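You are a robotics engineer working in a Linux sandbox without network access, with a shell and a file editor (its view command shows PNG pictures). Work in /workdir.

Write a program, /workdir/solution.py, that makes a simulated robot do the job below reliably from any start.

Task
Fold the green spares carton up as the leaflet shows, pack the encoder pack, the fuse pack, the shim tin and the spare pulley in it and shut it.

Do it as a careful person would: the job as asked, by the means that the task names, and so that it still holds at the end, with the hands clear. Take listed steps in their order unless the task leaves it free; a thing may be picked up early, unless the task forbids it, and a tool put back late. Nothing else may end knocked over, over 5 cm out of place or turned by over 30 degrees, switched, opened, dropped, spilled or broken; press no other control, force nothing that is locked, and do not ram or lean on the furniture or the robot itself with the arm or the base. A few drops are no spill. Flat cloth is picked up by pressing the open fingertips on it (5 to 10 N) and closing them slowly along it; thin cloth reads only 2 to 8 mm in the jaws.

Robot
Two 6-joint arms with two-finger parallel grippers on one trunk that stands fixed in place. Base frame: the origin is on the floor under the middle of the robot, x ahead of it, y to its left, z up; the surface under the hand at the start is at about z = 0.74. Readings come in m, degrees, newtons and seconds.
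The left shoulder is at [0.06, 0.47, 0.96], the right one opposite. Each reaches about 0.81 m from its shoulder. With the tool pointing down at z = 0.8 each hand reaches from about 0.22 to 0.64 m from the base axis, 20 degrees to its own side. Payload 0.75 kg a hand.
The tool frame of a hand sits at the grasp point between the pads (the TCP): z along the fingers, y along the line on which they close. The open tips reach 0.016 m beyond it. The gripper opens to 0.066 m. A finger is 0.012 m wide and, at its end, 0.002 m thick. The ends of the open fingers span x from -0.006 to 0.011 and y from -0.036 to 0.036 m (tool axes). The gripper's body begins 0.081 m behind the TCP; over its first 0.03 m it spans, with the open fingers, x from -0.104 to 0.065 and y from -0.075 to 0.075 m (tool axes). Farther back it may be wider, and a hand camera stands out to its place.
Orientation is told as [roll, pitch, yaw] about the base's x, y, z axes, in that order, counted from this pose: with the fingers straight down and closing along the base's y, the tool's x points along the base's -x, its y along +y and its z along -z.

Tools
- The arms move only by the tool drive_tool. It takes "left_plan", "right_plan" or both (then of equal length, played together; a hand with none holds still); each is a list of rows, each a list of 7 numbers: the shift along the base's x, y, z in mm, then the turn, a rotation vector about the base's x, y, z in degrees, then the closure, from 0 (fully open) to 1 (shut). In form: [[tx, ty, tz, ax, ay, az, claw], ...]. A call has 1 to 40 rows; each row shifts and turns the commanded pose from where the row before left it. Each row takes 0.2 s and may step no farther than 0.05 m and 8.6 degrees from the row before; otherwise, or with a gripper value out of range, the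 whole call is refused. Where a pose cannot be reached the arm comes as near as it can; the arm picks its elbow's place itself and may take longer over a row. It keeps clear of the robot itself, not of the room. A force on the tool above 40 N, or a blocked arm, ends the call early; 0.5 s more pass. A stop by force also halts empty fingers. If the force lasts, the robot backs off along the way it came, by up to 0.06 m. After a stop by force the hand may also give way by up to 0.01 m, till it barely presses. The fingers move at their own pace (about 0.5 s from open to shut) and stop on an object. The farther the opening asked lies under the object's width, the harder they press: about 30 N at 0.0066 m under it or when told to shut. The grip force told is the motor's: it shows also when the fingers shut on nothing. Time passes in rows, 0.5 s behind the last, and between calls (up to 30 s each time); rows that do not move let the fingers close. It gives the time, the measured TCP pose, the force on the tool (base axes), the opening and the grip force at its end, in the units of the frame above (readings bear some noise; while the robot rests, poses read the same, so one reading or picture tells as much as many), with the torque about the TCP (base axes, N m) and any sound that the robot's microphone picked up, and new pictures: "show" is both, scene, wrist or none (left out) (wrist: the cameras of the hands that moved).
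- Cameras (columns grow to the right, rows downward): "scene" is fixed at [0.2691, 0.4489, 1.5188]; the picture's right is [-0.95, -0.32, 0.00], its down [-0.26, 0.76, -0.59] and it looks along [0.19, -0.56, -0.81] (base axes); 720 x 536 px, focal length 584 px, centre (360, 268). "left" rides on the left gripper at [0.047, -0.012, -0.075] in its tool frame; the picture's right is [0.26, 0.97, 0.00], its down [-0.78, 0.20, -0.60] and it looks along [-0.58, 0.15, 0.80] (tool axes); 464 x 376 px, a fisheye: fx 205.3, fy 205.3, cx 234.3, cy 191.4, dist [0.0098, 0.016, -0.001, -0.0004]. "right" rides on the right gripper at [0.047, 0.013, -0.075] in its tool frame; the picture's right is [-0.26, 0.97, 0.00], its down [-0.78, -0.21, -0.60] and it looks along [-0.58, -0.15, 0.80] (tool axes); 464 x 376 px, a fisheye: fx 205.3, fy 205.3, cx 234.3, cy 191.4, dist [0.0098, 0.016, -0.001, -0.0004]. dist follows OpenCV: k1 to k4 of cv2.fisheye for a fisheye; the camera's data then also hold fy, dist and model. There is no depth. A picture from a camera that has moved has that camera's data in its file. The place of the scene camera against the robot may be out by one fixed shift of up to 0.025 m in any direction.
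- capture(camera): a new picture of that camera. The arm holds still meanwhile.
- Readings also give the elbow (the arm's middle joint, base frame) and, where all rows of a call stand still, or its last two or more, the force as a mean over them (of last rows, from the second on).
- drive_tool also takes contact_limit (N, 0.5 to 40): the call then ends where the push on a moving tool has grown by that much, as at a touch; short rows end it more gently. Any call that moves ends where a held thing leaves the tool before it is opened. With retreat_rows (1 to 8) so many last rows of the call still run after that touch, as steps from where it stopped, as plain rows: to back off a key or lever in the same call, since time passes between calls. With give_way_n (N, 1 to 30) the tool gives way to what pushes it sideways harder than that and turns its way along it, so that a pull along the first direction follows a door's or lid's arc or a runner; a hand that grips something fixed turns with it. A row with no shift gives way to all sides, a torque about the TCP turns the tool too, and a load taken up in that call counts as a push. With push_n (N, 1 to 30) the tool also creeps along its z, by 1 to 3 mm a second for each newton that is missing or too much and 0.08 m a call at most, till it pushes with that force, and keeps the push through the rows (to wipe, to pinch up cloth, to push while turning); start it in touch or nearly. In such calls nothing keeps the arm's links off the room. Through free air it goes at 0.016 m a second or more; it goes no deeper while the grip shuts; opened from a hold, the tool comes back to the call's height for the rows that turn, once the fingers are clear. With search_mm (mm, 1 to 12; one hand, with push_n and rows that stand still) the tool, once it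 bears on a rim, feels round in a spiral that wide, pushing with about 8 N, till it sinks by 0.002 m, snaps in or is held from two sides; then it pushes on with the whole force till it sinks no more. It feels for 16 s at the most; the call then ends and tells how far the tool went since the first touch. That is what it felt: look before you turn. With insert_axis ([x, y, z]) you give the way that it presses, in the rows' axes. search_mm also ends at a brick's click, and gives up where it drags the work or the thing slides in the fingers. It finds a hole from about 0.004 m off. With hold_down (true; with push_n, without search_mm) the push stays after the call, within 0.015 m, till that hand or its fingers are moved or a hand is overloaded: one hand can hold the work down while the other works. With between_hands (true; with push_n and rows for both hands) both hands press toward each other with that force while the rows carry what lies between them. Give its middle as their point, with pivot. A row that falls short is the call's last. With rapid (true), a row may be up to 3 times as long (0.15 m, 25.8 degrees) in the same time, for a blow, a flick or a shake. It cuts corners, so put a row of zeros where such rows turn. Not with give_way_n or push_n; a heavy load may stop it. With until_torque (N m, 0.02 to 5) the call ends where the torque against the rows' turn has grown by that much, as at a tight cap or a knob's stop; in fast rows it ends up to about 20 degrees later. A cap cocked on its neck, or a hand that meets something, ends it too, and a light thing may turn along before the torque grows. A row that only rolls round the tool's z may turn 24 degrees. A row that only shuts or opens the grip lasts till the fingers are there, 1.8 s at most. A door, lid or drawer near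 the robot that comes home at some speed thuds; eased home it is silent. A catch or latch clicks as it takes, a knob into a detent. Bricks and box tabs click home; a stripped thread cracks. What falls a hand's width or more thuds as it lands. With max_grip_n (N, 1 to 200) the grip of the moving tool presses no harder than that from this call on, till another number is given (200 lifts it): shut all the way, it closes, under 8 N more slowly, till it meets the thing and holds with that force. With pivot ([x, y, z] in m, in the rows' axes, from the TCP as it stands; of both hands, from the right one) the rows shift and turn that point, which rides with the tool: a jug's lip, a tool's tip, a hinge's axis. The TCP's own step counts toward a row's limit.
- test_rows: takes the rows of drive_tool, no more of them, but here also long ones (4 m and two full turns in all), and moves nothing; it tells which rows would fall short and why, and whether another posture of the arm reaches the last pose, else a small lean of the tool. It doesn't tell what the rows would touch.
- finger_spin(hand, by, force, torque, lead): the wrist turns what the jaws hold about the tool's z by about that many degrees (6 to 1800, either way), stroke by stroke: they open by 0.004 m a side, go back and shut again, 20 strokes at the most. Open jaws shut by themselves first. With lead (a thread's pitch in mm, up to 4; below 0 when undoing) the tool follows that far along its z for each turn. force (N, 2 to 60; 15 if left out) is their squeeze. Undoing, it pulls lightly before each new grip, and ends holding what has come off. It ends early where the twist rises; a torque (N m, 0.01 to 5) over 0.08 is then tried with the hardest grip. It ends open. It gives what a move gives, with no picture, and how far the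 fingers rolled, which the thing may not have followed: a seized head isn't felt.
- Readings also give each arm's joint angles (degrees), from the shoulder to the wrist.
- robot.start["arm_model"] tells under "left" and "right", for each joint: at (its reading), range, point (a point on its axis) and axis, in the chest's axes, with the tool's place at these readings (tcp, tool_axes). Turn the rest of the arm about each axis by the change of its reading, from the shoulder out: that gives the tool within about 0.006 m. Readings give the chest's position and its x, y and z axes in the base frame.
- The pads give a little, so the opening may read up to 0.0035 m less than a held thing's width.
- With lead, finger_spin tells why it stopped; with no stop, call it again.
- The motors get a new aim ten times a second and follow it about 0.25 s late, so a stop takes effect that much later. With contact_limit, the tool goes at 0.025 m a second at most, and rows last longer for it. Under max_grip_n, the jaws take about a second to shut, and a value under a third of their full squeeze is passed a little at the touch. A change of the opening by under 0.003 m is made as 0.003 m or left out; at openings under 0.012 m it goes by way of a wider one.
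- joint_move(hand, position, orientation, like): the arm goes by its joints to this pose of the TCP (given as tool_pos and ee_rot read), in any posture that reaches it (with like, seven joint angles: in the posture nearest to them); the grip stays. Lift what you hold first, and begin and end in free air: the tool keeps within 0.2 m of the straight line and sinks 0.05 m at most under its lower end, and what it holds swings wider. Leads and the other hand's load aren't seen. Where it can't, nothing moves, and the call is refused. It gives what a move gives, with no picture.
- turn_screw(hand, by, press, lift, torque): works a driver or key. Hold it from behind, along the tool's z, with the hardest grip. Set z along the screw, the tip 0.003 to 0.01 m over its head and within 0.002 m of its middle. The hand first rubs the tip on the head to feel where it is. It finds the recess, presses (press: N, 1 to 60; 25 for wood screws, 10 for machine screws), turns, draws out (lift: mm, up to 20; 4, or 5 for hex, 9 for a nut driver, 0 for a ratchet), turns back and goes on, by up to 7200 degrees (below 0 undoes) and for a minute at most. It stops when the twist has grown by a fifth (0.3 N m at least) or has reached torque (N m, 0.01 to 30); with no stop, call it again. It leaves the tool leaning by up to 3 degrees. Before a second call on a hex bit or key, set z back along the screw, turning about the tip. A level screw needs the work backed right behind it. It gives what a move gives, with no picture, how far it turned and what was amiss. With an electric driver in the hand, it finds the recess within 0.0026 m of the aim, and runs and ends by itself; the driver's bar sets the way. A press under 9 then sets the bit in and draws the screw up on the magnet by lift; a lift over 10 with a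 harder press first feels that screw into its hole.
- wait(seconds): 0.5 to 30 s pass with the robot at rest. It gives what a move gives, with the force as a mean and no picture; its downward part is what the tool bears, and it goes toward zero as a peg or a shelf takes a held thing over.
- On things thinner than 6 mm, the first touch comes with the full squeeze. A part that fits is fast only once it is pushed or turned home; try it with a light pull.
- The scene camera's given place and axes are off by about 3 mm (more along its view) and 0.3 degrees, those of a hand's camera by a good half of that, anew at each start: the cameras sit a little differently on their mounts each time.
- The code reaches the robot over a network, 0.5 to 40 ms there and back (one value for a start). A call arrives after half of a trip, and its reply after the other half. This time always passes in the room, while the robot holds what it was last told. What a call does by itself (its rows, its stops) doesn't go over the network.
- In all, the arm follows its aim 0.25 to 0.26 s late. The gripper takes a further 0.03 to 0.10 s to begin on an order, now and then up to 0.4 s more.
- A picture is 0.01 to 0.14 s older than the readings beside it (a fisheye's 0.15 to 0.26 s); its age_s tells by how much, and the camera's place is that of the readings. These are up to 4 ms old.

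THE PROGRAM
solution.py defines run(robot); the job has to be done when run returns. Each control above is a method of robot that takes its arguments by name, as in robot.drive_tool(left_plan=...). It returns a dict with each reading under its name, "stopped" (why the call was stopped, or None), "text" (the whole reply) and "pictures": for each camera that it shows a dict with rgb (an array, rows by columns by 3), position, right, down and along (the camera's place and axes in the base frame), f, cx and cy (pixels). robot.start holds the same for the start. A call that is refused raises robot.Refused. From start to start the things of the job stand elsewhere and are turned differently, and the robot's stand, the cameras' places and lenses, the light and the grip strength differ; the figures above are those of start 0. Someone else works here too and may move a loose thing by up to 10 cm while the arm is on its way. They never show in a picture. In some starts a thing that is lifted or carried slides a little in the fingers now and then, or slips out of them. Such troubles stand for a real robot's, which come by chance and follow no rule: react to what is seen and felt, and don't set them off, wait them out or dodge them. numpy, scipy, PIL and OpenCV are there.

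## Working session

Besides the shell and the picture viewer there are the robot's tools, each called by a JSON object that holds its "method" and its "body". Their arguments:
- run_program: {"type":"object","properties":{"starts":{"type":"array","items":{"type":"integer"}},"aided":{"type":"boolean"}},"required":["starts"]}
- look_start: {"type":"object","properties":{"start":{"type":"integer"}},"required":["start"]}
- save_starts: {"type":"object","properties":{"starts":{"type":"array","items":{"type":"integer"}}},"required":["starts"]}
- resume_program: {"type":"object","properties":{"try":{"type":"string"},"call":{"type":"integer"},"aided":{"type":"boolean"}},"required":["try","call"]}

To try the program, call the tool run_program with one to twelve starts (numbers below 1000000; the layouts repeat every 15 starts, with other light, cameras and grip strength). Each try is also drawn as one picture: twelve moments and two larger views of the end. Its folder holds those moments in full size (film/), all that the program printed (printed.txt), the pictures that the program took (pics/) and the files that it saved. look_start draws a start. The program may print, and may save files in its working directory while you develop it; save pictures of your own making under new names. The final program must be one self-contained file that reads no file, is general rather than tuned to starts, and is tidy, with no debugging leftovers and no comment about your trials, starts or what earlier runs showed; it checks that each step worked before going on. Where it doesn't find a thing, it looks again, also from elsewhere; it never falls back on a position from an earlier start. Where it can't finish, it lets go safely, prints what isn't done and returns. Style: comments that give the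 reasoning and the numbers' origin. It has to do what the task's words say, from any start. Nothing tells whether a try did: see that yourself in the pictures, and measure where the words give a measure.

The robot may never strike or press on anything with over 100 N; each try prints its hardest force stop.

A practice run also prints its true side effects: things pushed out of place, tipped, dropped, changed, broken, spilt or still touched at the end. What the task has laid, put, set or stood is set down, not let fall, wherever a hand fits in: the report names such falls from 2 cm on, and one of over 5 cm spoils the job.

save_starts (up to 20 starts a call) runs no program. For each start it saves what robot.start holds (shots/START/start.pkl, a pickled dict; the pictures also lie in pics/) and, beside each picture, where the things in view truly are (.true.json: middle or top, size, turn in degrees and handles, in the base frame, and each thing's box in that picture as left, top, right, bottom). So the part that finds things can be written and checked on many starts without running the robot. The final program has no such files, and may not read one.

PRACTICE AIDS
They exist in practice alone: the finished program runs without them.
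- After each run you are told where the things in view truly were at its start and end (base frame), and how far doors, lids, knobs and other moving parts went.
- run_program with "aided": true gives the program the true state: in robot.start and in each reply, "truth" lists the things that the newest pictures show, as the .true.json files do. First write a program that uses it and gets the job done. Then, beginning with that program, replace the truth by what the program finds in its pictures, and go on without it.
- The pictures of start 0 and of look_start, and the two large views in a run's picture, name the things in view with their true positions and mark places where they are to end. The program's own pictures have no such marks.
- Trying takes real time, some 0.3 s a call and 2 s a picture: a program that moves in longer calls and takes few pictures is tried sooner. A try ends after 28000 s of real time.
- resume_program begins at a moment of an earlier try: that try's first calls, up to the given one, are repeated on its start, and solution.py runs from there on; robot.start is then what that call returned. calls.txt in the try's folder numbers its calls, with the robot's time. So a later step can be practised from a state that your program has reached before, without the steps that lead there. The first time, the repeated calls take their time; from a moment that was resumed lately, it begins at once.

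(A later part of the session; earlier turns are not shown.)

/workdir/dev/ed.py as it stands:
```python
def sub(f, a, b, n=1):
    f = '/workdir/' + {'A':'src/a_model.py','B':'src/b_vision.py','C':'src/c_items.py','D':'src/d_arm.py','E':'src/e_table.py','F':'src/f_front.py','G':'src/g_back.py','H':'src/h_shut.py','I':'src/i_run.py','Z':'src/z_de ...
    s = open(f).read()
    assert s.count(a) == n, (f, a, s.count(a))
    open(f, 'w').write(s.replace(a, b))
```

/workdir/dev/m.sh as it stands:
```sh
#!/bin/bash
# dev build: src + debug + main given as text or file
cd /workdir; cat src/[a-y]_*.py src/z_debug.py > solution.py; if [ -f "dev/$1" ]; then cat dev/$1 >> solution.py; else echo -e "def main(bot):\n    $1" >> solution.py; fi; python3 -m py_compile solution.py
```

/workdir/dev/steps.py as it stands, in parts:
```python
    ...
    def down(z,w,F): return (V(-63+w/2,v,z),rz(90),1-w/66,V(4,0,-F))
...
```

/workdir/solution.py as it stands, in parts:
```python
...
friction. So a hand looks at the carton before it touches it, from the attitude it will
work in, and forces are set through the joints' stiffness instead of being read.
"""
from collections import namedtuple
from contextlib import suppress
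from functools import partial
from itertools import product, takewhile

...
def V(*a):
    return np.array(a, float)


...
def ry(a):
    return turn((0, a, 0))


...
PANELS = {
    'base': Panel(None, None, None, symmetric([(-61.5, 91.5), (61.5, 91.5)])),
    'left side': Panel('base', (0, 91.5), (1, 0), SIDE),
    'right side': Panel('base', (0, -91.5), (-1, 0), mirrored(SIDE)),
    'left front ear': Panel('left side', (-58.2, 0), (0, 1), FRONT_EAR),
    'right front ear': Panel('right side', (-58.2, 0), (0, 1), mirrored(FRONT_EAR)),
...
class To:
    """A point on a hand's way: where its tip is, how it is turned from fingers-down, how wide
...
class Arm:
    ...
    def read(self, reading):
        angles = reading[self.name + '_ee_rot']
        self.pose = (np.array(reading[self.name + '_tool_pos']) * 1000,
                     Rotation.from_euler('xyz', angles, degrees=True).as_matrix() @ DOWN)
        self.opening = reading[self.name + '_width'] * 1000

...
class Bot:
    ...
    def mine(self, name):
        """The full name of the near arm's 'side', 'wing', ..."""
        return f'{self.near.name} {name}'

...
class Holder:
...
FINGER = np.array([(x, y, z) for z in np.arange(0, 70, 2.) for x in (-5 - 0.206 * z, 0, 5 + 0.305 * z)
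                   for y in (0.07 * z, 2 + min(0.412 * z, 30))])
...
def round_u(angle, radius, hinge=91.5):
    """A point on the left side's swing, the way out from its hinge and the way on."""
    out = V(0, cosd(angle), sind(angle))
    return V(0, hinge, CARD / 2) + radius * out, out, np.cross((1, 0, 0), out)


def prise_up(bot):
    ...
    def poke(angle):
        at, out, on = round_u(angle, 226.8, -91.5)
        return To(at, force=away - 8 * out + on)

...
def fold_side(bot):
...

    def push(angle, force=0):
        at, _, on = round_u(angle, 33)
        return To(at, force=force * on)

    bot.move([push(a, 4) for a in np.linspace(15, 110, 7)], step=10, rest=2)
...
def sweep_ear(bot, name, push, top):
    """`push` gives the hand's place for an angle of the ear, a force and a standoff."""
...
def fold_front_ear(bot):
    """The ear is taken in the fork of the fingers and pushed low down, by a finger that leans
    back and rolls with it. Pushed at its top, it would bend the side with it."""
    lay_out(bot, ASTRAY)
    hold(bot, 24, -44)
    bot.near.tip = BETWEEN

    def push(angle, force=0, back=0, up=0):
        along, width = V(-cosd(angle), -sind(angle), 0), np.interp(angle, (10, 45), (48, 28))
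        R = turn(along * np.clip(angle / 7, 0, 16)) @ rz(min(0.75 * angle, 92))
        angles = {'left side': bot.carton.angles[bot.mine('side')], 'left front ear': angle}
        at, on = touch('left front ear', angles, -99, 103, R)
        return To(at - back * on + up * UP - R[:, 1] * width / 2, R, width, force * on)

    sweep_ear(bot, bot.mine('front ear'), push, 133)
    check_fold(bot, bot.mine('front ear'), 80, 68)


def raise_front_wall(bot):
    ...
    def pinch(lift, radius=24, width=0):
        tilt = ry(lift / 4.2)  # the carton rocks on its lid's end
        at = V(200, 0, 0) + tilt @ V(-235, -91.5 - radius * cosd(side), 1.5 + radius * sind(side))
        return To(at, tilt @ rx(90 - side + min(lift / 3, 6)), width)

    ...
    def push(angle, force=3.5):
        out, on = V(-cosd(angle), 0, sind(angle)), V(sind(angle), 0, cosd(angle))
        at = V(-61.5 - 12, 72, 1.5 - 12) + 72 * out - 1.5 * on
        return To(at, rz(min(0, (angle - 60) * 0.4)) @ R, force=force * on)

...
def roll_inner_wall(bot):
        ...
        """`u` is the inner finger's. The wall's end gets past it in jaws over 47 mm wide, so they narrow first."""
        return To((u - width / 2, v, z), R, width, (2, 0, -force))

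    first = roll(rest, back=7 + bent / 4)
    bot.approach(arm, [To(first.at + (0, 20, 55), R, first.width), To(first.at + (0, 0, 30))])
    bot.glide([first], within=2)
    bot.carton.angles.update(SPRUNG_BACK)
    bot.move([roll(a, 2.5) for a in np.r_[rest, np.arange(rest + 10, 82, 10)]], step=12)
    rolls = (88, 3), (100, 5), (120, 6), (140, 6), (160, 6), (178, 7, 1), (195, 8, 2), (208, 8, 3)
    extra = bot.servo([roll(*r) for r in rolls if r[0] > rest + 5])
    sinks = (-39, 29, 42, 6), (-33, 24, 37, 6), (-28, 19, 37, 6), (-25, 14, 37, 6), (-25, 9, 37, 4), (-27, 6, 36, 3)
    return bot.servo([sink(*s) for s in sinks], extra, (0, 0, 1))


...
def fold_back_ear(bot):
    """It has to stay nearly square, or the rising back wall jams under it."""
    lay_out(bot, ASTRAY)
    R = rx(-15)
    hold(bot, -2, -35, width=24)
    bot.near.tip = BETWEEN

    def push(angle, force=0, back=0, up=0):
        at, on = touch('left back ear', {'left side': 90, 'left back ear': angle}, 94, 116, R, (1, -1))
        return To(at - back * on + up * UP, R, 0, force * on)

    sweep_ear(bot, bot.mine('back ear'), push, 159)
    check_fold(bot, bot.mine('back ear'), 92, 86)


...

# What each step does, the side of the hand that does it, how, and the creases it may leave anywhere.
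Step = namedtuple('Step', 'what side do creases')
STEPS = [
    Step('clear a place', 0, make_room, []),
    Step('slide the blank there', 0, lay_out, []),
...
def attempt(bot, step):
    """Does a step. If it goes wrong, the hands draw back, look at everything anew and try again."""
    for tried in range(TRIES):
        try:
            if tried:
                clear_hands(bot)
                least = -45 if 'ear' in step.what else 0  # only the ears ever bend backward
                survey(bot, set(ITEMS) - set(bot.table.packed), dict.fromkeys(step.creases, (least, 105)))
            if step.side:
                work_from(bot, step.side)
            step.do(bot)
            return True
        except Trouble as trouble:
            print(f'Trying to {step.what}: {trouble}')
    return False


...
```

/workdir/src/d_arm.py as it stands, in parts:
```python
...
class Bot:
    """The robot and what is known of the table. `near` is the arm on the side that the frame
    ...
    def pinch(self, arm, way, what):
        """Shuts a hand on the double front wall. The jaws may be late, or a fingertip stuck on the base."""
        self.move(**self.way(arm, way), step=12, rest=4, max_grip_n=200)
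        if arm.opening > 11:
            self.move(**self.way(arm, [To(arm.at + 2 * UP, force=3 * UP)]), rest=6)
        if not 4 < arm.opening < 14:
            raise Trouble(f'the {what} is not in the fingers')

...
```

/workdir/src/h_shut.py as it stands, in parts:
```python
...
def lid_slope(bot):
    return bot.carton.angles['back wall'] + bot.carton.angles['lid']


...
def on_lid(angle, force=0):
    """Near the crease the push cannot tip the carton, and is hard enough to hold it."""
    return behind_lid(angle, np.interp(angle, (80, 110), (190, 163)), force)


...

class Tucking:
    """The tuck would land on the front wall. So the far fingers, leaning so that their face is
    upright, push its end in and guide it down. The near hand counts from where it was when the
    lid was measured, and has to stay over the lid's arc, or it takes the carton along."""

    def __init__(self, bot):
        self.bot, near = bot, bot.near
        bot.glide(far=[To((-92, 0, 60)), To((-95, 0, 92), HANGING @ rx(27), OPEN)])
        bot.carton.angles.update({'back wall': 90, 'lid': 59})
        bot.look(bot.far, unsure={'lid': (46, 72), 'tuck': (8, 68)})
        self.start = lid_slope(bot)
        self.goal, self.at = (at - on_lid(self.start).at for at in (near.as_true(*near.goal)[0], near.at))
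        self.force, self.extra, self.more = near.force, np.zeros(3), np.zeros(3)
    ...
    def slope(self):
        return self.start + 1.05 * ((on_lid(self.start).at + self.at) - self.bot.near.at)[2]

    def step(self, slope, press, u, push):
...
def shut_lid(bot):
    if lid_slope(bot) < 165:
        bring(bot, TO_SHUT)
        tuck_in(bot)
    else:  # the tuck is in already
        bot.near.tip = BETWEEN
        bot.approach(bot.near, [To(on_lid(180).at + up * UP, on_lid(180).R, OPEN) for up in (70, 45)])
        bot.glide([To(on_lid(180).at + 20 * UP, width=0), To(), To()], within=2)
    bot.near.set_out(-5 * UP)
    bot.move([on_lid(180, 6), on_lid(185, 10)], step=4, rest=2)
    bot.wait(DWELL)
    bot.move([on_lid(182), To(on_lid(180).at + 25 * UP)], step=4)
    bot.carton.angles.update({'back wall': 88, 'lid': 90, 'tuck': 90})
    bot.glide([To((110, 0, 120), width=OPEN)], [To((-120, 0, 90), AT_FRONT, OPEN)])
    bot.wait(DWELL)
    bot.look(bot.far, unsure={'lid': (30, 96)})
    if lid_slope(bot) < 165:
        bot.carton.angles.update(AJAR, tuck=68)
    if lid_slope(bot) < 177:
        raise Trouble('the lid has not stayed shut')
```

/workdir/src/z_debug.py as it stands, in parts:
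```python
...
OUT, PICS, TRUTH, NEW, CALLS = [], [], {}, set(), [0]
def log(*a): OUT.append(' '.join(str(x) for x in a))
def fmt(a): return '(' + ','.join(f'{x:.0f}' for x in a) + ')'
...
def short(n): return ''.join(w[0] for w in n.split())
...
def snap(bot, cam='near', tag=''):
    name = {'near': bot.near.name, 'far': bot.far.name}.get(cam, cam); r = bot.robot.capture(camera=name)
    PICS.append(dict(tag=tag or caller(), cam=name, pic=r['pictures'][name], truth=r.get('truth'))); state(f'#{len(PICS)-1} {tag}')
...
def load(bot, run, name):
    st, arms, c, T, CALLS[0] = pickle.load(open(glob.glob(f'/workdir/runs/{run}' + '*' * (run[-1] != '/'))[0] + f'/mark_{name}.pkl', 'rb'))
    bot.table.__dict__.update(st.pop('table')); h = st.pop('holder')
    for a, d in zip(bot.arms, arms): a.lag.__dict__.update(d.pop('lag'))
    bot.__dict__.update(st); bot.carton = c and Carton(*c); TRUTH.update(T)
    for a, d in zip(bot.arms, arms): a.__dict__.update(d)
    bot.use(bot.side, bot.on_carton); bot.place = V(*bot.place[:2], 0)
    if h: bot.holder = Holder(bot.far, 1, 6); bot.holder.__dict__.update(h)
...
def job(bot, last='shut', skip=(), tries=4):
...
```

```bash
cd /workdir; python3 - <<'E'
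exec(open('/workdir/dev/ed.py').read())
sub('A', """work in, and forces are set through the joints' stiffness instead of being read.
""", """work in, and forces are set through the joints' stiffness instead of being read.

Places on the carton follow from the blank's outline (PANELS) and the fingers' shape
(FINGER), with 5 to 10 mm to spare for a hand's error. Forces follow from the creases, which
yield at some 0.2 N m: 5 N at a flap's edge, and twice that or more to hold the carton.
""")
sub('I', """# What each step does, the side of the hand that does it, how, and the creases it may leave anywhere.
""", """# What each step does, the side of the hand that does it, how, and the creases it may leave anywhere.
# The order is the leaflet's, but wings and tuck are creased just before the back wall goes right
# up: only the table can back the lid against that push.
""")
sub('I', """        except Trouble as trouble:
""", """        except (Trouble, ValueError) as trouble:  # the latter from a fit with nothing to go on
""")
sub('F', """        at, out, on = round_u(angle, 226.8, -91.5)
""", """        at, out, on = round_u(angle, 135.3 + 91.5, -91.5)  # the blank turns about the far crease
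""")
sub('F', """    def push(angle, force=0):
        at, _, on = round_u(angle, 33)
        return To(at, force=force * on)
""", """    def push(angle, force=0):
        at, _, on = round_u(angle, 33)  # 11 mm under the edge, so that the tip stays on the card
        return To(at, force=force * on)
""")
sub('F', """    sweep_ear(bot, bot.mine('front ear'), push, 133)
""", """    sweep_ear(bot, bot.mine('front ear'), push, 133)  # to spring back to 80 and lie against the wall
""")
sub('F', """        tilt = ry(lift / 4.2)  # the carton rocks on its lid's end
""", """        tilt = ry(lift / 4.2)  # the carton rocks on its lid's end, 240 mm off: 4.2 mm to the degree
""")
sub('F', """        at = V(-61.5 - 12, 72, 1.5 - 12) + 72 * out - 1.5 * on
""", """        at = V(-61.5 - 12, 72, 1.5 - 12) + 72 * out - 1.5 * on  # the slanted finger is 12 mm thick at the edge
""") if 0 else None
sub('F', """    rolls = (88, 3),""", """    # (angle, push, drag along the card): friction under the finger grows as the wall comes round.
    rolls = (88, 3),""") if 0 else None
sub('H', """class Tucking:
    \"\"\"The tuck would land on the front wall. So the far fingers, leaning so that their face is
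    upright, push its end in and guide it down. The near hand counts from where it was when the
    lid was measured, and has to stay over the lid's arc, or it takes the carton along.\"\"\"
""", """class Tucking:
    \"\"\"Left alone, the tuck would land on the front wall. So the far fingers, leaning so that their
    face is upright, push its end in and guide it down. The near hand counts from where it was when
    the lid was measured, and has to stay over the lid's arc, or it takes the carton along.\"\"\"
""")
sub('H', """        return self.start + 1.05 * ((on_lid(self.start).at + self.at) - self.bot.near.at)[2]
""", """        \"\"\"The near hand is some 55 mm from the lid's crease, so a millimetre down is 1.05 degrees.\"\"\"
        return self.start + 1.05 * ((on_lid(self.start).at + self.at) - self.bot.near.at)[2]
""")
sub('H', """    if lid_slope(bot) < 177:
""", """    if lid_slope(bot) < 177:  # of 180: its front edge is then over 6 mm up
""")
sub('G', """    sweep_ear(bot, bot.mine('back ear'), push, 159)
""", """    sweep_ear(bot, bot.mine('back ear'), push, 159)  # of which it keeps 0.6
""")
sub('E', """    def held_dummy""", "") if 0 else None
E
sed -i -e :a -e '/^\n*$/{$d;N;ba' -e '}' src/h_shut.py; echo >> src/h_shut.py
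awk 'length>120 {print FILENAME": "FNR": "length}' src/[a-y]_*.py; cat src/[a-y]_*.py > solution.py; python3 -m py_compile solution.py; grep -n -B3 'the job$' solution.py | cut -c1-60; wc solution.py; md5sum solution.py; cp solution.py dev/final_v1.py
```

```text
2101-
2102-
2103-
2104:# -----------------------------------------------------
  2185  14042 101627 solution.py
bf28bc25ed444c471af114cd8ab25397  solution.py
```

```bash
cd /workdir; sed -i '1d' src/i_run.py; cat src/[a-y]_*.py > solution.py; python3 -m py_compile solution.py; grep -n -B3 'the job$' solution.py | cut -c1-60; cp solution.py dev/final_v1.py; md5sum solution.py
```

```text
2100-        raise Trouble('the lid has not stayed shut')
2101-
2102-
2103:# -----------------------------------------------------
2d18d90416be16638d41fec3aa34d08c  solution.py
```

{"method": "run_program", "body": {"starts": [45,46,50,53,57,58]}}

```text
start 45: the program ran to its end; ended at 1084 s after 621 calls; force stops 0; side effects: none; picture: runs/089_start45/film.png
truly, at the start (base frame, m): green spares carton middle [0.386, 0.016, 0.741], turned -96.0 degrees; encoder pack middle [0.357, 0.216, 0.749], turned 75.0 degrees; green spares carton inside top [0.388, 0.015, 0.743], turned -96.0 degrees; fuse pack middle [0.584, -0.201, 0.749], turned 51.0 degrees; shim tin middle [0.363, -0.15, 0.749], turned -88.0 degrees; spare pulley middle [0.477, 0.218, 0.748], turned 172.0 degrees; green spares carton left front ear middle [0.313, 0.137, 0.741], turned to -0.0 degrees (shut 90.0, open 0.0); green spares carton left side middle [0.398, 0.128, 0.741], turned to 0.0 degrees (shut 90.0, open 0.0); green spares carton front wall middle [0.304, 0.024, 0.741], turned to -0.0 degrees (shut 90.0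, open 0.0); green spares carton wall top middle [0.279, 0.027, 0.741], turned to -0.0 degrees (shut 90.0, open 0.0); green spares carton inner wall middle [0.255, 0.029, 0.741], turned to 0.0 degrees (shut 90.0, open 0.0); green spares carton left back ear middle [0.48, 0.119, 0.741], turned to 0.0 degrees (shut 90.0, open 0.0); green spares carton right front ear middle [0.29, -0.088, 0.741], turned to -0.0 degrees (shut 90.0, open 0.0); green spares carton back wall middle [0.469, 0.007, 0.741], turned to -0.0 degrees (shut 90.0, open 0.0); green spares carton right side middle [0.375, -0.097, 0.741], turned to 0.0 degrees (shut 90.0, open 0.0); yellow tray middle [0.405, 0.32, 0.752], turned -180.0 degrees
truly, at the end (base frame, m): green spares carton inside top [0.387, -0.014, 0.743], turned -4.0 degrees; green spares carton wall top middle [0.384, -0.074, 0.785], turned to 83.0 degrees (shut 90.0, open 0.0); yellow tray middle [0.405, 0.32, 0.752], turned -180.0 degrees; green spares carton front wall middle [0.384, -0.077, 0.763], turned to 89.4 degrees (shut 90.0, open 0.0); green spares carton lid flap middle [0.384, -0.066, 0.769], turned to 87.2 degrees (shut 90.0, open 0.0); green spares carton back wall middle [0.391, 0.047, 0.763], turned to 87.0 degrees (shut 90.0, open 0.0); scrap tray middle [0.505, -0.32, 0.754], turned -90.0 degrees; green spares carton lid middle [0.388, -0.009, 0.785], turned to 92.2 degrees (shut 90.0, open 0.0); green spares carton right side middle [0.478, -0.021, 0.763], turned to 91.7 degrees (shut 90.0, open 0.0); green spares carton left lid wing middle [0.301, -0.006, 0.77], turned to 92.5 degrees (shut 90.0, open 0.0); green spares carton left side middle [0.297, -0.01, 0.763], turned to 91.7 degrees (shut 90.0, open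 0.0); green wheel middle [0.455, -0.48, 0.901], turned -90.0 degrees; roller spacer middle [0.455, -0.48, 0.92], turned -90.0 degrees; roller bearing middle [0.455, -0.48, 0.937], turned -90.0 degrees; roller thumb nut middle [0.455, -0.48, 0.95], turned -90.0 degrees; orange wheel middle [0.455, -0.48, 0.863], turned -90.0 degrees
truly, parts that move: green spares carton left front ear turns from 90 (shut) to 0 (open) degrees: -0 at the start, -78.9 to 141.6 on the way, 89.6 at the end; green spares carton left side turns from 90 (shut) to 0 (open) degrees: 0 at the start, 0 to 160.8 on the way, 91.7 at the end; green spares carton front wall turns from 90 (shut) to 0 (open) degrees: -0 at the start, -0 to 90.7 on the way, 89.4 at the end; green spares carton wall top turns from 90 (shut) to 0 (open) degrees: -0 at the start, -0 to 98.3 on the way, 83 at the end; green spares carton inner wall turns from 90 (shut) to 0 (open) degrees: 0 at the start, 0 to 109.8 on the way, 96 at the end; green spares carton left back ear turns from 90 (shut) to 0 (open) degrees: 0 at the start, -78.9 to 158.1 on the way, 89.4 at the end; green spares carton right front ear turns from 90 (shut) to 0 (open) degrees: -0 at the start, -77.9 to 139.2 on the way, 89.6 at the end; green spares carton back wall turns from 90 (shut) to 0 (open) degrees: -0 at the start, -0.6 to 90.7 on the way, 87 at the end
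Trying to pack the fuse pack: the fuse pack is not in the fingers
Trying to pack the spare pulley: the spare pulley is not in the fingers
The carton is folded, packed and shut.

start 46: the program ran to its end; ended at 1155 s after 664 calls; force stops 1, the hardest at 40 N; side effects: none; picture: runs/089_start46/film.png
truly, at the start (base frame, m): green spares carton middle [0.362, 0.058, 0.741], turned -95.0 degrees; encoder pack middle [0.614, 0.195, 0.749], turned 67.0 degrees; green spares carton inside top [0.363, 0.058, 0.743], turned -95.0 degrees; fuse pack middle [0.483, -0.163, 0.749], turned -27.0 degrees; shim tin middle [0.281, -0.13, 0.749], turned 125.0 degrees; spare pulley middle [0.265, 0.32, 0.748], turned 142.0 degrees; green spares carton right side middle [0.352, -0.055, 0.741], turned to 0.0 degrees (shut 90.0, open 0.0); green spares carton right front ear middle [0.267, -0.048, 0.741], turned to -0.0 degrees (shut 90.0, open 0.0); green spares carton right back ear middle [0.435, -0.062, 0.741], turned to 0.0 degrees (shut 90.0, open 0.0); green spares carton front wall middle [0.279, 0.064, 0.741], turned to -0.0 degrees (shut 90.0, open 0.0); green spares carton back wall middle [0.445, 0.051, 0.741], turned to -0.0 degrees (shut 90.0, open 0.0); green spares carton right lid wing middle [0.517, -0.058, 0.741], turned to 0.0 degrees (shut 90.0, open 0.0); green spares carton wall top middle [0.254, 0.066, 0.741], turned to -0.0 degrees (shut 90.0, open 0.0); yellow tray middle [0.405, 0.37, 0.752], turned -180.0 degrees; green spares carton inner wall middle [0.23, 0.068, 0.741], turned to -0.0 degrees (shut 90.0, open 0.0); green spares carton left side middle [0.371, 0.17, 0.741], turned to 0.0 degrees (shut 90.0, open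 0.0)
truly, at the end (base frame, m): green spares carton inside top [0.391, -0.027, 0.743], turned -1.0 degrees; green spares carton wall top middle [0.39, -0.087, 0.785], turned to 84.0 degrees (shut 90.0, open 0.0); green spares carton front wall middle [0.389, -0.091, 0.763], turned to 89.3 degrees (shut 90.0, open 0.0); green spares carton inner wall middle [0.39, -0.084, 0.764], turned to 95.0 degrees (shut 90.0, open 0.0); green spares carton lid flap middle [0.39, -0.079, 0.765], turned to 85.8 degrees (shut 90.0, open 0.0); scrap tray middle [0.505, -0.27, 0.754], turned -90.0 degrees; green spares carton lid middle [0.391, -0.022, 0.784], turned to 93.7 degrees (shut 90.0, open 0.0); green spares carton back wall middle [0.393, 0.034, 0.763], turned to 87.2 degrees (shut 90.0, open 0.0); green wheel middle [0.455, -0.43, 0.901], turned -90.0 degrees; yellow tray middle [0.405, 0.37, 0.752], turned -180.0 degrees; roller spacer middle [0.455, -0.43, 0.882], turned -90.0 degrees; roller spacer middle [0.455, -0.43, 0.92], turned -90.0 degrees; orange wheel middle [0.455, -0.43, 0.863], turned -90.0 degrees; roller spacer middle [0.455, -0.43, 0.845], turned -90.0 degrees; green spares carton right side middle [0.482, -0.031, 0.763], turned to 91.7 degrees (shut 90.0, open 0.0); green wheel middle [0.455, -0.43, 0.826], turned -90.0 degrees
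truly, parts that move: green spares carton right side turns from 90 (shut) to 0 (open) degrees: 0 at the start, 0 to 160 on the way, 91.7 at the end; green spares carton right front ear turns from 90 (shut) to 0 (open) degrees: -0 at the start, -74.5 to 144.8 on the way, 89.6 at the end; green spares carton right back ear turns from 90 (shut) to 0 (open) degrees: 0 at the start, -74.5 to 159.7 on the way, 89.8 at the end; green spares carton front wall turns from 90 (shut) to 0 (open) degrees: -0 at the start, -0 to 90.7 on the way, 89.3 at the end; green spares carton back wall turns from 90 (shut) to 0 (open) degrees: -0 at the start, -0.4 to 90.7 on the way, 87.2 at the end; green spares carton right lid wing turns from 90 (shut) to 0 (open) degrees: 0 at the start, 0 to 171.3 on the way, 101.4 at the end; green spares carton wall top turns from 90 (shut) to 0 (open) degrees: -0 at the start, -0 to 99.3 on the way, 84 at the end; green spares carton inner wall turns from 90 (shut) to 0 (open) degrees: -0 at the start, -0 to 109.2 on the way, 95 at the end
Trying to fold the right side up: stopped in row 1 (left hand): the force on the tool passed its limit at 40 N (the readings are from after the stop); the commanded pose is now the measured one
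Trying to fold the front wall up: the front wall stands at 1 degrees only
Trying to fold the front wall up: the front wall stands at 0 degrees only
The carton is folded, packed and shut.

start 50: the program ran to its end; ended at 1169 s after 665 calls; force stops 0; side effects: none; picture: runs/089_start50/film.png
truly, at the start (base frame, m): green spares carton middle [0.387, 0.055, 0.741], turned -110.0 degrees; encoder pack middle [0.444, 0.228, 0.749], turned -24.0 degrees; green spares carton inside top [0.389, 0.055, 0.743], turned -110.0 degrees; fuse pack middle [0.524, -0.185, 0.749], turned 56.0 degrees; shim tin middle [0.347, -0.206, 0.749], turned -114.0 degrees; spare pulley middle [0.584, 0.209, 0.748], turned -45.0 degrees; green spares carton left front ear middle [0.345, 0.19, 0.741], turned to -0.0 degrees (shut 90.0, open 0.0); green spares carton front wall middle [0.309, 0.083, 0.741], turned to -0.0 degrees (shut 90.0, open 0.0); green spares carton wall top middle [0.285, 0.092, 0.741], turned to -0.0 degrees (shut 90.0, open 0.0); green spares carton inner wall middle [0.262, 0.1, 0.741], turned to 0.0 degrees (shut 90.0, open 0.0); green spares carton left side middle [0.425, 0.162, 0.741], turned to 0.0 degrees (shut 90.0, open 0.0); green spares carton right front ear middle [0.269, -0.023, 0.741], turned to -0.0 degrees (shut 90.0, open 0.0); green spares carton right side middle [0.349, -0.051, 0.741], turned to 0.0 degrees (shut 90.0, open 0.0); green spares carton left back ear middle [0.503, 0.134, 0.741], turned to 0.0 degrees (shut 90.0, open 0.0); green spares carton back wall middle [0.466, 0.027, 0.741], turned to -0.0 degrees (shut 90.0, open 0.0); green spares carton right back ear middle [0.427, -0.079, 0.741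], turned to 0.0 degrees (shut 90.0, open 0.0)
truly, at the end (base frame, m): green spares carton middle [0.393, -0.026, 0.741], turned 1.0 degrees; green spares carton inside top [0.393, -0.024, 0.743], turned 1.0 degrees; green spares carton wall top middle [0.393, -0.084, 0.785], turned to 81.2 degrees (shut 90.0, open 0.0); green spares carton front wall middle [0.394, -0.088, 0.763], turned to 89.4 degrees (shut 90.0, open 0.0); green spares carton inner wall middle [0.393, -0.081, 0.764], turned to 97.8 degrees (shut 90.0, open 0.0); green spares carton lid flap middle [0.393, -0.076, 0.765], turned to 85.8 degrees (shut 90.0, open 0.0); yellow tray middle [0.405, 0.32, 0.752], turned -180.0 degrees; scrap tray middle [0.505, -0.32, 0.754], turned -90.0 degrees; green spares carton back wall middle [0.392, 0.037, 0.763], turned to 87.2 degrees (shut 90.0, open 0.0); green spares carton lid middle [0.393, -0.019, 0.783], turned to 93.8 degrees (shut 90.0, open 0.0); green spares carton right side middle [0.484, -0.025, 0.763], turned to 91.7 degrees (shut 90.0, open 0.0); green spares carton left lid wing middle [0.308, -0.022, 0.768], turned to 96.6 degrees (shut 90.0, open 0.0); green spares carton left side middle [0.302, -0.027, 0.763], turned to 90.4 degrees (shut 90.0, open 0.0); green wheel middle [0.455, -0.48, 0.901], turned -90.0 degrees; roller spacer middle [0.455, -0.48, 0.92], turned -90.0 degrees; orange wheel middle [0.455, -0.48, 0.863], turned -90.0 degrees
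truly, parts that move: green spares carton left front ear turns from 90 (shut) to 0 (open) degrees: -0 at the start, -78.9 to 144.2 on the way, 89.6 at the end; green spares carton front wall turns from 90 (shut) to 0 (open) degrees: -0 at the start, -0 to 90.7 on the way, 89.4 at the end; green spares carton wall top turns from 90 (shut) to 0 (open) degrees: -0 at the start, -0 to 89.9 on the way, 81.2 at the end; green spares carton inner wall turns from 90 (shut) to 0 (open) degrees: 0 at the start, 0 to 109.8 on the way, 97.8 at the end; green spares carton left side turns from 90 (shut) to 0 (open) degrees: 0 at the start, 0 to 160.7 on the way, 90.4 at the end; green spares carton right front ear turns from 90 (shut) to 0 (open) degrees: -0 at the start, -74.7 to 143.6 on the way, 89.6 at the end; green spares carton right side turns from 90 (shut) to 0 (open) degrees: 0 at the start, 0 to 159.4 on the way, 91.7 at the end; green spares carton left back ear turns from 90 (shut) to 0 (open) degrees: 0 at the start, -78.8 to 163 on the way, 90.4 at the end
Trying to fold the tuck: the carton does not look as expected
Trying to pack the fuse pack: the fuse pack is not in the fingers
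The carton is folded, packed and shut.

start 53: the program ran to its end; ended at 998 s after 567 calls; force stops 0; side effects: none; picture: runs/089_start53/film.png
truly, at the start (base frame, m): green spares carton middle [0.36, 0.066, 0.741], turned -88.0 degrees; encoder pack middle [0.38, 0.245, 0.749], turned -176.0 degrees; green spares carton inside top [0.362, 0.066, 0.743], turned -88.0 degrees; fuse pack middle [0.467, -0.102, 0.749], turned 11.0 degrees; shim tin middle [0.394, -0.143, 0.749], turned -23.0 degrees; spare pulley middle [0.497, 0.239, 0.748], turned -131.0 degrees; yellow tray middle [0.405, 0.37, 0.752], turned -180.0 degrees; green spares carton right side middle [0.364, -0.047, 0.741], turned to 0.0 degrees (shut 90.0, open 0.0); green spares carton right front ear middle [0.279, -0.05, 0.741], turned to -0.0 degrees (shut 90.0, open 0.0); green spares carton left back ear middle [0.439, 0.182, 0.741], turned to 0.0 degrees (shut 90.0, open 0.0); green spares carton left side middle [0.356, 0.179, 0.741], turned to 0.0 degrees (shut 90.0, open 0.0); green spares carton right back ear middle [0.447, -0.044, 0.741], turned to 0.0 degrees (shut 90.0, open 0.0); green spares carton left lid wing middle [0.52, 0.175, 0.741], turned to 0.0 degrees (shut 90.0, open 0.0); green spares carton front wall middle [0.277, 0.063, 0.741], turned to -0.0 degrees (shut 90.0, open 0.0); green spares carton left front ear middle [0.271, 0.176, 0.741], turned to -0.0 degrees (shut 90.0, open 0.0); green spares carton wall top middle [0.252, 0.062, 0.741], turned to -0.0 degrees (shut 90.0, open 0.0)
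truly, at the end (base frame, m): green spares carton inside top [0.39, -0.01, 0.743], turned -2.0 degrees; green spares carton wall top middle [0.388, -0.071, 0.785], turned to 83.4 degrees (shut 90.0, open 0.0); green spares carton front wall middle [0.388, -0.074, 0.763], turned to 89.4 degrees (shut 90.0, open 0.0); green spares carton lid flap middle [0.388, -0.062, 0.766], turned to 86.1 degrees (shut 90.0, open 0.0); scrap tray middle [0.505, -0.27, 0.754], turned -90.0 degrees; green spares carton back wall middle [0.393, 0.051, 0.763], turned to 87.1 degrees (shut 90.0, open 0.0); yellow tray middle [0.405, 0.37, 0.752], turned -180.0 degrees; green spares carton lid middle [0.39, -0.005, 0.784], turned to 93.4 degrees (shut 90.0, open 0.0); green wheel middle [0.455, -0.43, 0.901], turned -90.0 degrees; roller spacer middle [0.455, -0.43, 0.92], turned -90.0 degrees; roller spacer middle [0.455, -0.43, 0.882], turned -90.0 degrees; roller bearing middle [0.455, -0.43, 0.937], turned -90.0 degrees; orange wheel middle [0.455, -0.43, 0.863], turned -90.0 degrees; roller thumb nut middle [0.455, -0.43, 0.95], turned -90.0 degrees; roller spacer middle [0.455, -0.43, 0.845], turned -90.0 degrees; green wheel middle [0.455, -0.43, 0.826], turned -90.0 degrees
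truly, parts that move: green spares carton right side turns from 90 (shut) to 0 (open) degrees: 0 at the start, 0 to 160.6 on the way, 91.3 at the end; green spares carton right front ear turns from 90 (shut) to 0 (open) degrees: -0 at the start, -77.6 to 138.8 on the way, 89.6 at the end; green spares carton left back ear turns from 90 (shut) to 0 (open) degrees: 0 at the start, -78.4 to 159.9 on the way, 89.7 at the end; green spares carton left side turns from 90 (shut) to 0 (open) degrees: 0 at the start, 0 to 160.6 on the way, 91.6 at the end; green spares carton right back ear turns from 90 (shut) to 0 (open) degrees: 0 at the start, -77.6 to 153.5 on the way, 89.4 at the end; green spares carton left lid wing turns from 90 (shut) to 0 (open) degrees: 0 at the start, 0 to 171.3 on the way, 92.7 at the end; green spares carton front wall turns from 90 (shut) to 0 (open) degrees: -0 at the start, -0 to 90.7 on the way, 89.4 at the end; green spares carton left front ear turns from 90 (shut) to 0 (open) degrees: -0 at the start, -78.4 to 142.1 on the way, 89.6 at the end
Trying to fold the right side up: the fingertip has slipped over the edge
The carton is folded, packed and shut.

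start 57: the program ran to its end; ended at 1048 s after 599 calls; force stops 0; side effects: none; picture: runs/089_start57/film.png
truly, at the start (base frame, m): green spares carton middle [0.403, 0.104, 0.741], turned -69.0 degrees; encoder pack middle [0.381, 0.312, 0.749], turned -115.0 degrees; green spares carton inside top [0.404, 0.105, 0.743], turned -69.0 degrees; fuse pack middle [0.536, -0.042, 0.749], turned -166.0 degrees; shim tin middle [0.34, -0.104, 0.749], turned 12.0 degrees; spare pulley middle [0.304, 0.338, 0.748], turned -174.0 degrees; green spares carton right front ear middle [0.363, -0.032, 0.741], turned to -0.0 degrees (shut 90.0, open 0.0); green spares carton inner wall middle [0.279, 0.057, 0.741], turned to -0.0 degrees (shut 90.0, open 0.0); green spares carton wall top middle [0.302, 0.065, 0.741], turned to -0.0 degrees (shut 90.0, open 0.0); green spares carton front wall middle [0.325, 0.074, 0.741], turned to -0.0 degrees (shut 90.0, open 0.0); green spares carton right side middle [0.443, -0.001, 0.741], turned to 0.0 degrees (shut 90.0, open 0.0); green spares carton left side middle [0.362, 0.21, 0.741], turned to 0.0 degrees (shut 90.0, open 0.0); green spares carton left front ear middle [0.282, 0.179, 0.741], turned to -0.0 degrees (shut 90.0, open 0.0); green spares carton left back ear middle [0.439, 0.239, 0.741], turned to 0.0 degrees (shut 90.0, open 0.0); green spares carton right back ear middle [0.52, 0.028, 0.741], turned to 0.0 degrees (shut 90.0, open 0.0); green spares carton back wall middle [0.48, 0.134, 0.741], turned to -0.0 degrees (shut 90.0, open 0.0)
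truly, at the end (base frame, m): green spares carton inside top [0.387, -0.026, 0.743], turned -1.0 degrees; green spares carton wall top middle [0.385, -0.086, 0.785], turned to 82.4 degrees (shut 90.0, open 0.0); green spares carton front wall middle [0.385, -0.09, 0.763], turned to 89.4 degrees (shut 90.0, open 0.0); green spares carton inner wall middle [0.385, -0.082, 0.764], turned to 96.6 degrees (shut 90.0, open 0.0); green spares carton lid flap middle [0.386, -0.078, 0.766], turned to 86.0 degrees (shut 90.0, open 0.0); green spares carton lid middle [0.387, -0.021, 0.784], turned to 93.5 degrees (shut 90.0, open 0.0); scrap tray middle [0.555, -0.22, 0.754], turned -90.0 degrees; roller spacer middle [0.505, -0.38, 0.882], turned -90.0 degrees; roller spacer middle [0.505, -0.38, 0.92], turned -90.0 degrees; green spares carton right side middle [0.478, -0.03, 0.763], turned to 91.7 degrees (shut 90.0, open 0.0); orange wheel middle [0.505, -0.38, 0.863], turned -90.0 degrees; roller spacer middle [0.505, -0.38, 0.845], turned -90.0 degrees; green wheel middle [0.505, -0.38, 0.826], turned -90.0 degrees; roller spacer middle [0.505, -0.38, 0.807], turned -90.0 degrees; green spares carton left lid wing middle [0.302, -0.021, 0.768], turned to 95.7 degrees (shut 90.0, open 0.0); green spares carton left side middle [0.296, -0.025, 0.763], turned to 91.6 degrees (shut 90.0, open 0.0)
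truly, parts that move: green spares carton right front ear turns from 90 (shut) to 0 (open) degrees: -0 at the start, -78.5 to 144 on the way, 89.6 at the end; green spares carton inner wall turns from 90 (shut) to 0 (open) degrees: -0 at the start, -0 to 109.4 on the way, 96.6 at the end; green spares carton wall top turns from 90 (shut) to 0 (open) degrees: -0 at the start, -0 to 98.5 on the way, 82.4 at the end; green spares carton front wall turns from 90 (shut) to 0 (open) degrees: -0 at the start, -0 to 90.7 on the way, 89.4 at the end; green spares carton right side turns from 90 (shut) to 0 (open) degrees: 0 at the start, 0 to 160.6 on the way, 91.7 at the end; green spares carton left side turns from 90 (shut) to 0 (open) degrees: 0 at the start, 0 to 160.5 on the way, 91.6 at the end; green spares carton left front ear turns from 90 (shut) to 0 (open) degrees: -0 at the start, -78.3 to 142.8 on the way, 89.6 at the end; green spares carton left back ear turns from 90 (shut) to 0 (open) degrees: 0 at the start, -78.2 to 155.4 on the way, 89.4 at the end
Trying to shut the lid: the lid has not stayed shut
The carton is folded, packed and shut.

start 58: the program ran to its end; ended at 1006 s after 580 calls; force stops 0; side effects: none; picture: runs/089_start58/film.png
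truly, at the start (base frame, m): green spares carton middle [0.401, -0.005, 0.741], turned -90.0 degrees; encoder pack middle [0.282, 0.165, 0.749], turned -58.0 degrees; green spares carton inside top [0.403, -0.005, 0.743], turned -90.0 degrees; fuse pack middle [0.343, -0.231, 0.749], turned -85.0 degrees; shim tin middle [0.512, -0.162, 0.749], turned 178.0 degrees; spare pulley middle [0.508, 0.212, 0.748], turned -80.0 degrees; green spares carton left side middle [0.401, 0.109, 0.741], turned to 0.0 degrees (shut 90.0, open 0.0); green spares carton right side middle [0.402, -0.118, 0.741], turned to 0.0 degrees (shut 90.0, open 0.0); green spares carton left front ear middle [0.315, 0.108, 0.741], turned to -0.0 degrees (shut 90.0, open 0.0); green spares carton left back ear middle [0.483, 0.109, 0.741], turned to 0.0 degrees (shut 90.0, open 0.0); green spares carton right front ear middle [0.316, -0.118, 0.741], turned to -0.0 degrees (shut 90.0, open 0.0); green spares carton right back ear middle [0.484, -0.117, 0.741], turned to 0.0 degrees (shut 90.0, open 0.0); green spares carton front wall middle [0.318, -0.005, 0.741], turned to -0.0 degrees (shut 90.0, open 0.0); green spares carton back wall middle [0.484, -0.004, 0.741], turned to -0.0 degrees (shut 90.0, open 0.0); green spares carton wall top middle [0.293, -0.005, 0.741], turned to -0.0 degrees (shut 90.0, open 0.0); green spares carton left lid wing middle [0.565, 0.099, 0.741], turned to 0.0 degrees (shut 90.0, open 0.0)
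truly, at the end (base frame, m): green spares carton inside top [0.395, -0.034, 0.743], turned -2.0 degrees; green spares carton wall top middle [0.393, -0.094, 0.785], turned to 82.7 degrees (shut 90.0, open 0.0); green spares carton front wall middle [0.392, -0.098, 0.763], turned to 89.4 degrees (shut 90.0, open 0.0); green spares carton inner wall middle [0.393, -0.091, 0.764], turned to 96.3 degrees (shut 90.0, open 0.0); green spares carton lid flap middle [0.393, -0.086, 0.766], turned to 86.0 degrees (shut 90.0, open 0.0); yellow tray middle [0.405, 0.32, 0.752], turned -180.0 degrees; scrap tray middle [0.505, -0.32, 0.754], turned -90.0 degrees; green spares carton lid middle [0.395, -0.029, 0.784], turned to 93.6 degrees (shut 90.0, open 0.0); green spares carton back wall middle [0.397, 0.027, 0.763], turned to 87.2 degrees (shut 90.0, open 0.0); green spares carton right side middle [0.485, -0.039, 0.763], turned to 91.6 degrees (shut 90.0, open 0.0); green spares carton left lid wing middle [0.309, -0.029, 0.768], turned to 96.0 degrees (shut 90.0, open 0.0); green spares carton left side middle [0.304, -0.033, 0.763], turned to 91.6 degrees (shut 90.0, open 0.0); green wheel middle [0.455, -0.48, 0.901], turned -90.0 degrees; roller spacer middle [0.455, -0.48, 0.92], turned -90.0 degrees; roller bearing middle [0.455, -0.48, 0.937], turned -90.0 degrees; orange wheel middle [0.455, -0.48, 0.863], turned -90.0 degrees
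truly, parts that move: green spares carton left side turns from 90 (shut) to 0 (open) degrees: 0 at the start, 0 to 160.4 on the way, 91.6 at the end; green spares carton right side turns from 90 (shut) to 0 (open) degrees: 0 at the start, 0 to 160.6 on the way, 91.6 at the end; green spares carton left front ear turns from 90 (shut) to 0 (open) degrees: -0 at the start, -77.9 to 139.1 on the way, 89.6 at the end; green spares carton left back ear turns from 90 (shut) to 0 (open) degrees: 0 at the start, -77.9 to 158.2 on the way, 89.6 at the end; green spares carton right front ear turns from 90 (shut) to 0 (open) degrees: -0 at the start, -78.4 to 138.8 on the way, 89.6 at the end; green spares carton right back ear turns from 90 (shut) to 0 (open) degrees: 0 at the start, -78.3 to 164.7 on the way, 90 at the end; green spares carton front wall turns from 90 (shut) to 0 (open) degrees: -0 at the start, -0 to 90.7 on the way, 89.4 at the end; green spares carton back wall turns from 90 (shut) to 0 (open) degrees: -0 at the start, -0.4 to 90.6 on the way, 87.2 at the end
Trying to fold the left wing: the carton does not look as expected
The carton is folded, packed and shut.
```

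```bash
cd /workdir; md5sum solution.py dev/final_v1.py; ls runs/089_start45 runs/089_start45/film; ls runs/089_start45/pics | tail -24 | tr '\n' ' '; tail -4 runs/089_start45/calls.txt | cut -c1-150
```

```text
2d18d90416be16638d41fec3aa34d08c  solution.py
2d18d90416be16638d41fec3aa34d08c  dev/final_v1.py
runs/089_start45:
calls.txt
film
film.png
pics
printed.txt
solution.py

runs/089_start45/film:
00_0s.png
01_43s.png
02_81s.png
03_121s.png
04_173s.png
05_253s.png
06_363s.png
07_497s.png
08_694s.png
09_813s.png
10_951s.png
11_1084s.png
584_right.json 584_right.png 587_left.json 587_left.png 596_left.json 596_left.png 604_left.json 604_left.png 607_right.json 607_right.png 614_right.json 614_right.png 617_right.json 617_right.png 622_left.json 622_left.png 637_left.json 637_left.png 640_right.json 640_right.png 655_right.json 655_right.png 676_right.json 676_right.png 618 1072.8 s drive_tool
619 1082.3 s wait
620 1082.3 s capture
621 1084.4 s drive_tool
```

```bash
cd /workdir; cat > dev/ends.py <<'E'
# for each try: the last wrist picture that shows all four spares in the open carton, and the last two pictures
import sys,glob,cv2,numpy as np,json
rows=[]
for d in sorted(glob.glob(f'/workdir/runs/{sys.argv[1]}_start*')):
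    P=sorted(glob.glob(d+'/pics/*_left.png')+glob.glob(d+'/pics/*_right.png'),key=lambda p:int(p.split('/')[-1].split('_')[0]))
    def packing(p):
        j=json.load(open(p[:-3]+'json')); j=j.get('camera',j); pos=j['position']; a=j['along']
        return 0.2<pos[0]<0.32 and abs(pos[1])<0.06 and 0.88<pos[2]<0.94 and abs(a[1])<0.3
    k=[p for p in P if packing(p)]
    ims=[cv2.imread(p) for p in (k[-1],P[-1])]
    ims=[cv2.resize((255*(im/255.)**.75).astype('u1'),(300,243),interpolation=cv2.INTER_AREA) for im in ims]
    cv2.putText(ims[0],d.split('_')[-1],(4,16),0,0.6,(0,0,255),2); rows.append(np.hstack(ims))
if len(rows)%2: rows.append(0*rows[0])
cv2.imwrite('/tmp/m.png',np.vstack([np.hstack(rows[i:i+2]) for i in range(0,len(rows),2)]))
E
python3 dev/ends.py 089
```

```text
(no output)
```

View /tmp/m.png

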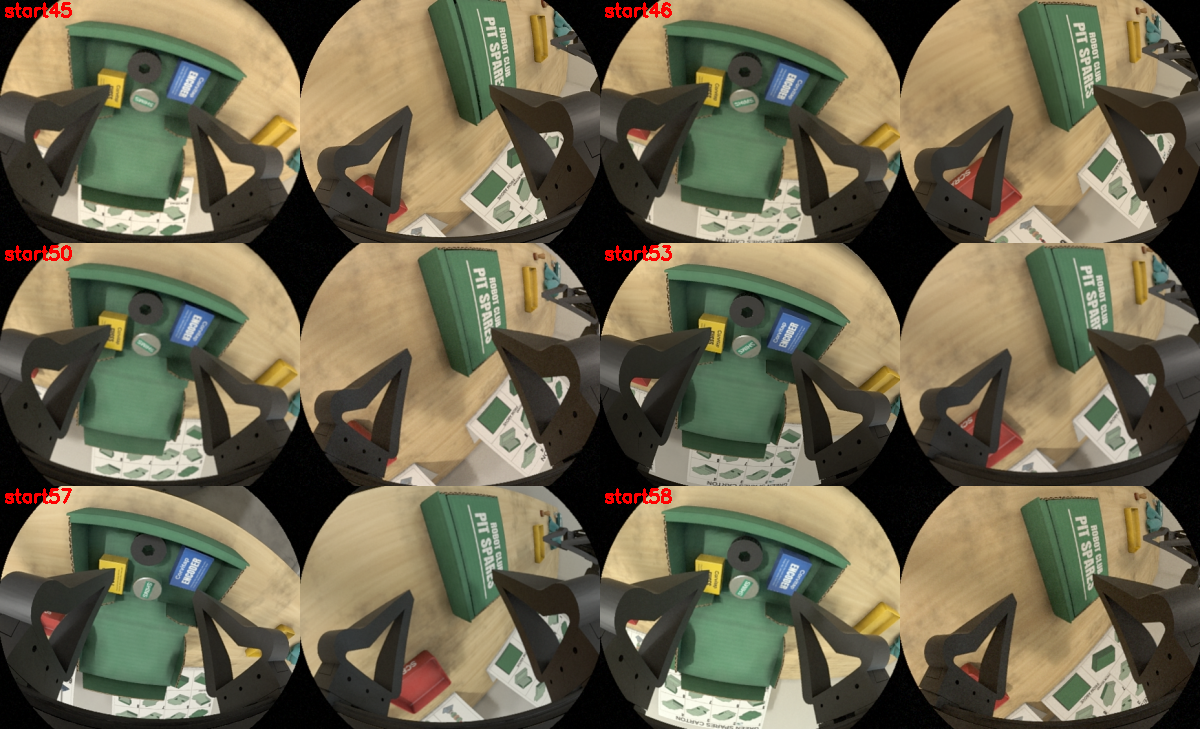

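```bash
cd /workdir; grep "MARK ear2" runs/088_start*/out.txt; cat > dev/x1.py <<'E'
def edge_height(bot, tag):
    snap(bot, 'near', tag)
    P = {short(n[2:]): (np.array(t['centre'])*1000-[0,0,740]).round(0).tolist() for n, t in TRUTH.items() if n in NEW and n.startswith('c ') and 'centre' in t}
    log('  H', tag, TRUTH['c'].get('tilt'), {k: v for k, v in P.items() if k in ('iw', 'fw', 'ls', 'rs', 'l', 'llw', 'rlw', 'lf', 'bw')})
_mv = Bot.move
def _mv2(s, near=(), far=(), **o):
    import inspect
    f = inspect.stack()[1]; _mv(s, near, far, **o)
    if f.function == 'raise_front_wall' and ('pinch(28' in f.code_context[0] or 'To(under)' in f.code_context[0]): edge_height(s, 'lift')
Bot.move = lambda s, near=(), far=(), step=25, swing=6, rest=0, **o: _mv3(s, near, far, step, swing, rest, **o)
def _mv3(s, near, far, step, swing, rest, **o):
    import inspect
    f = inspect.stack()[2]; _mv(s, near, far, step, swing, rest, **o)
    if f.function == 'raise_front_wall' and ('pinch(28' in f.code_context[0] or 'To(under)' in f.code_context[0]): edge_height(s, 'lift')
def main(bot):
    job(bot, 'front')
E
dev/m.sh x1.py
```

```text
runs/088_start22/out.txt:MARK ear2 call 174 t 306.2
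runs/088_start26/out.txt:MARK ear2 call 150 t 276.7
runs/088_start32/out.txt:MARK ear2 call 152 t 277.9
runs/088_start33/out.txt:MARK ear2 call 185 t 335.6
runs/088_start34/out.txt:MARK ear2 call 215 t 372.8
runs/088_start36/out.txt:MARK ear2 call 163 t 301.3
```

```bash
cd /workdir; cat > dev/x1.py <<'E'
import inspect
def edge_height(bot, tag):
    snap(bot, 'near', tag)
    P = {short(n[2:]): fmt(np.array(t['centre'])*1000-[0,0,740]) for n, t in TRUTH.items() if n in NEW and n.startswith('c ') and 'centre' in t}
    log('  H', tag, TRUTH['c'].get('tilt'), {k: v for k, v in P.items() if k in ('iw', 'fw', 'ls', 'rs', 'l', 'llw', 'rlw', 'lf', 'bw')})
_mv = Bot.move
def _mv3(s, near=(), far=(), step=25, swing=6, rest=0, **o):
    f = inspect.stack()[1]; _mv(s, near, far, step, swing, rest, **o); line = f.code_context[0]
    if f.function in ('raise_front_wall', 'float_lid') and ('#L' in line or 'pinch(28' in line or 'here + 20' in line or 'To(under)]' in line): edge_height(s, f.function)
Bot.move = _mv3
def main(bot):
    job(bot, 'wing1')
E
dev/m.sh x1.py
```

```text
(no output)
```

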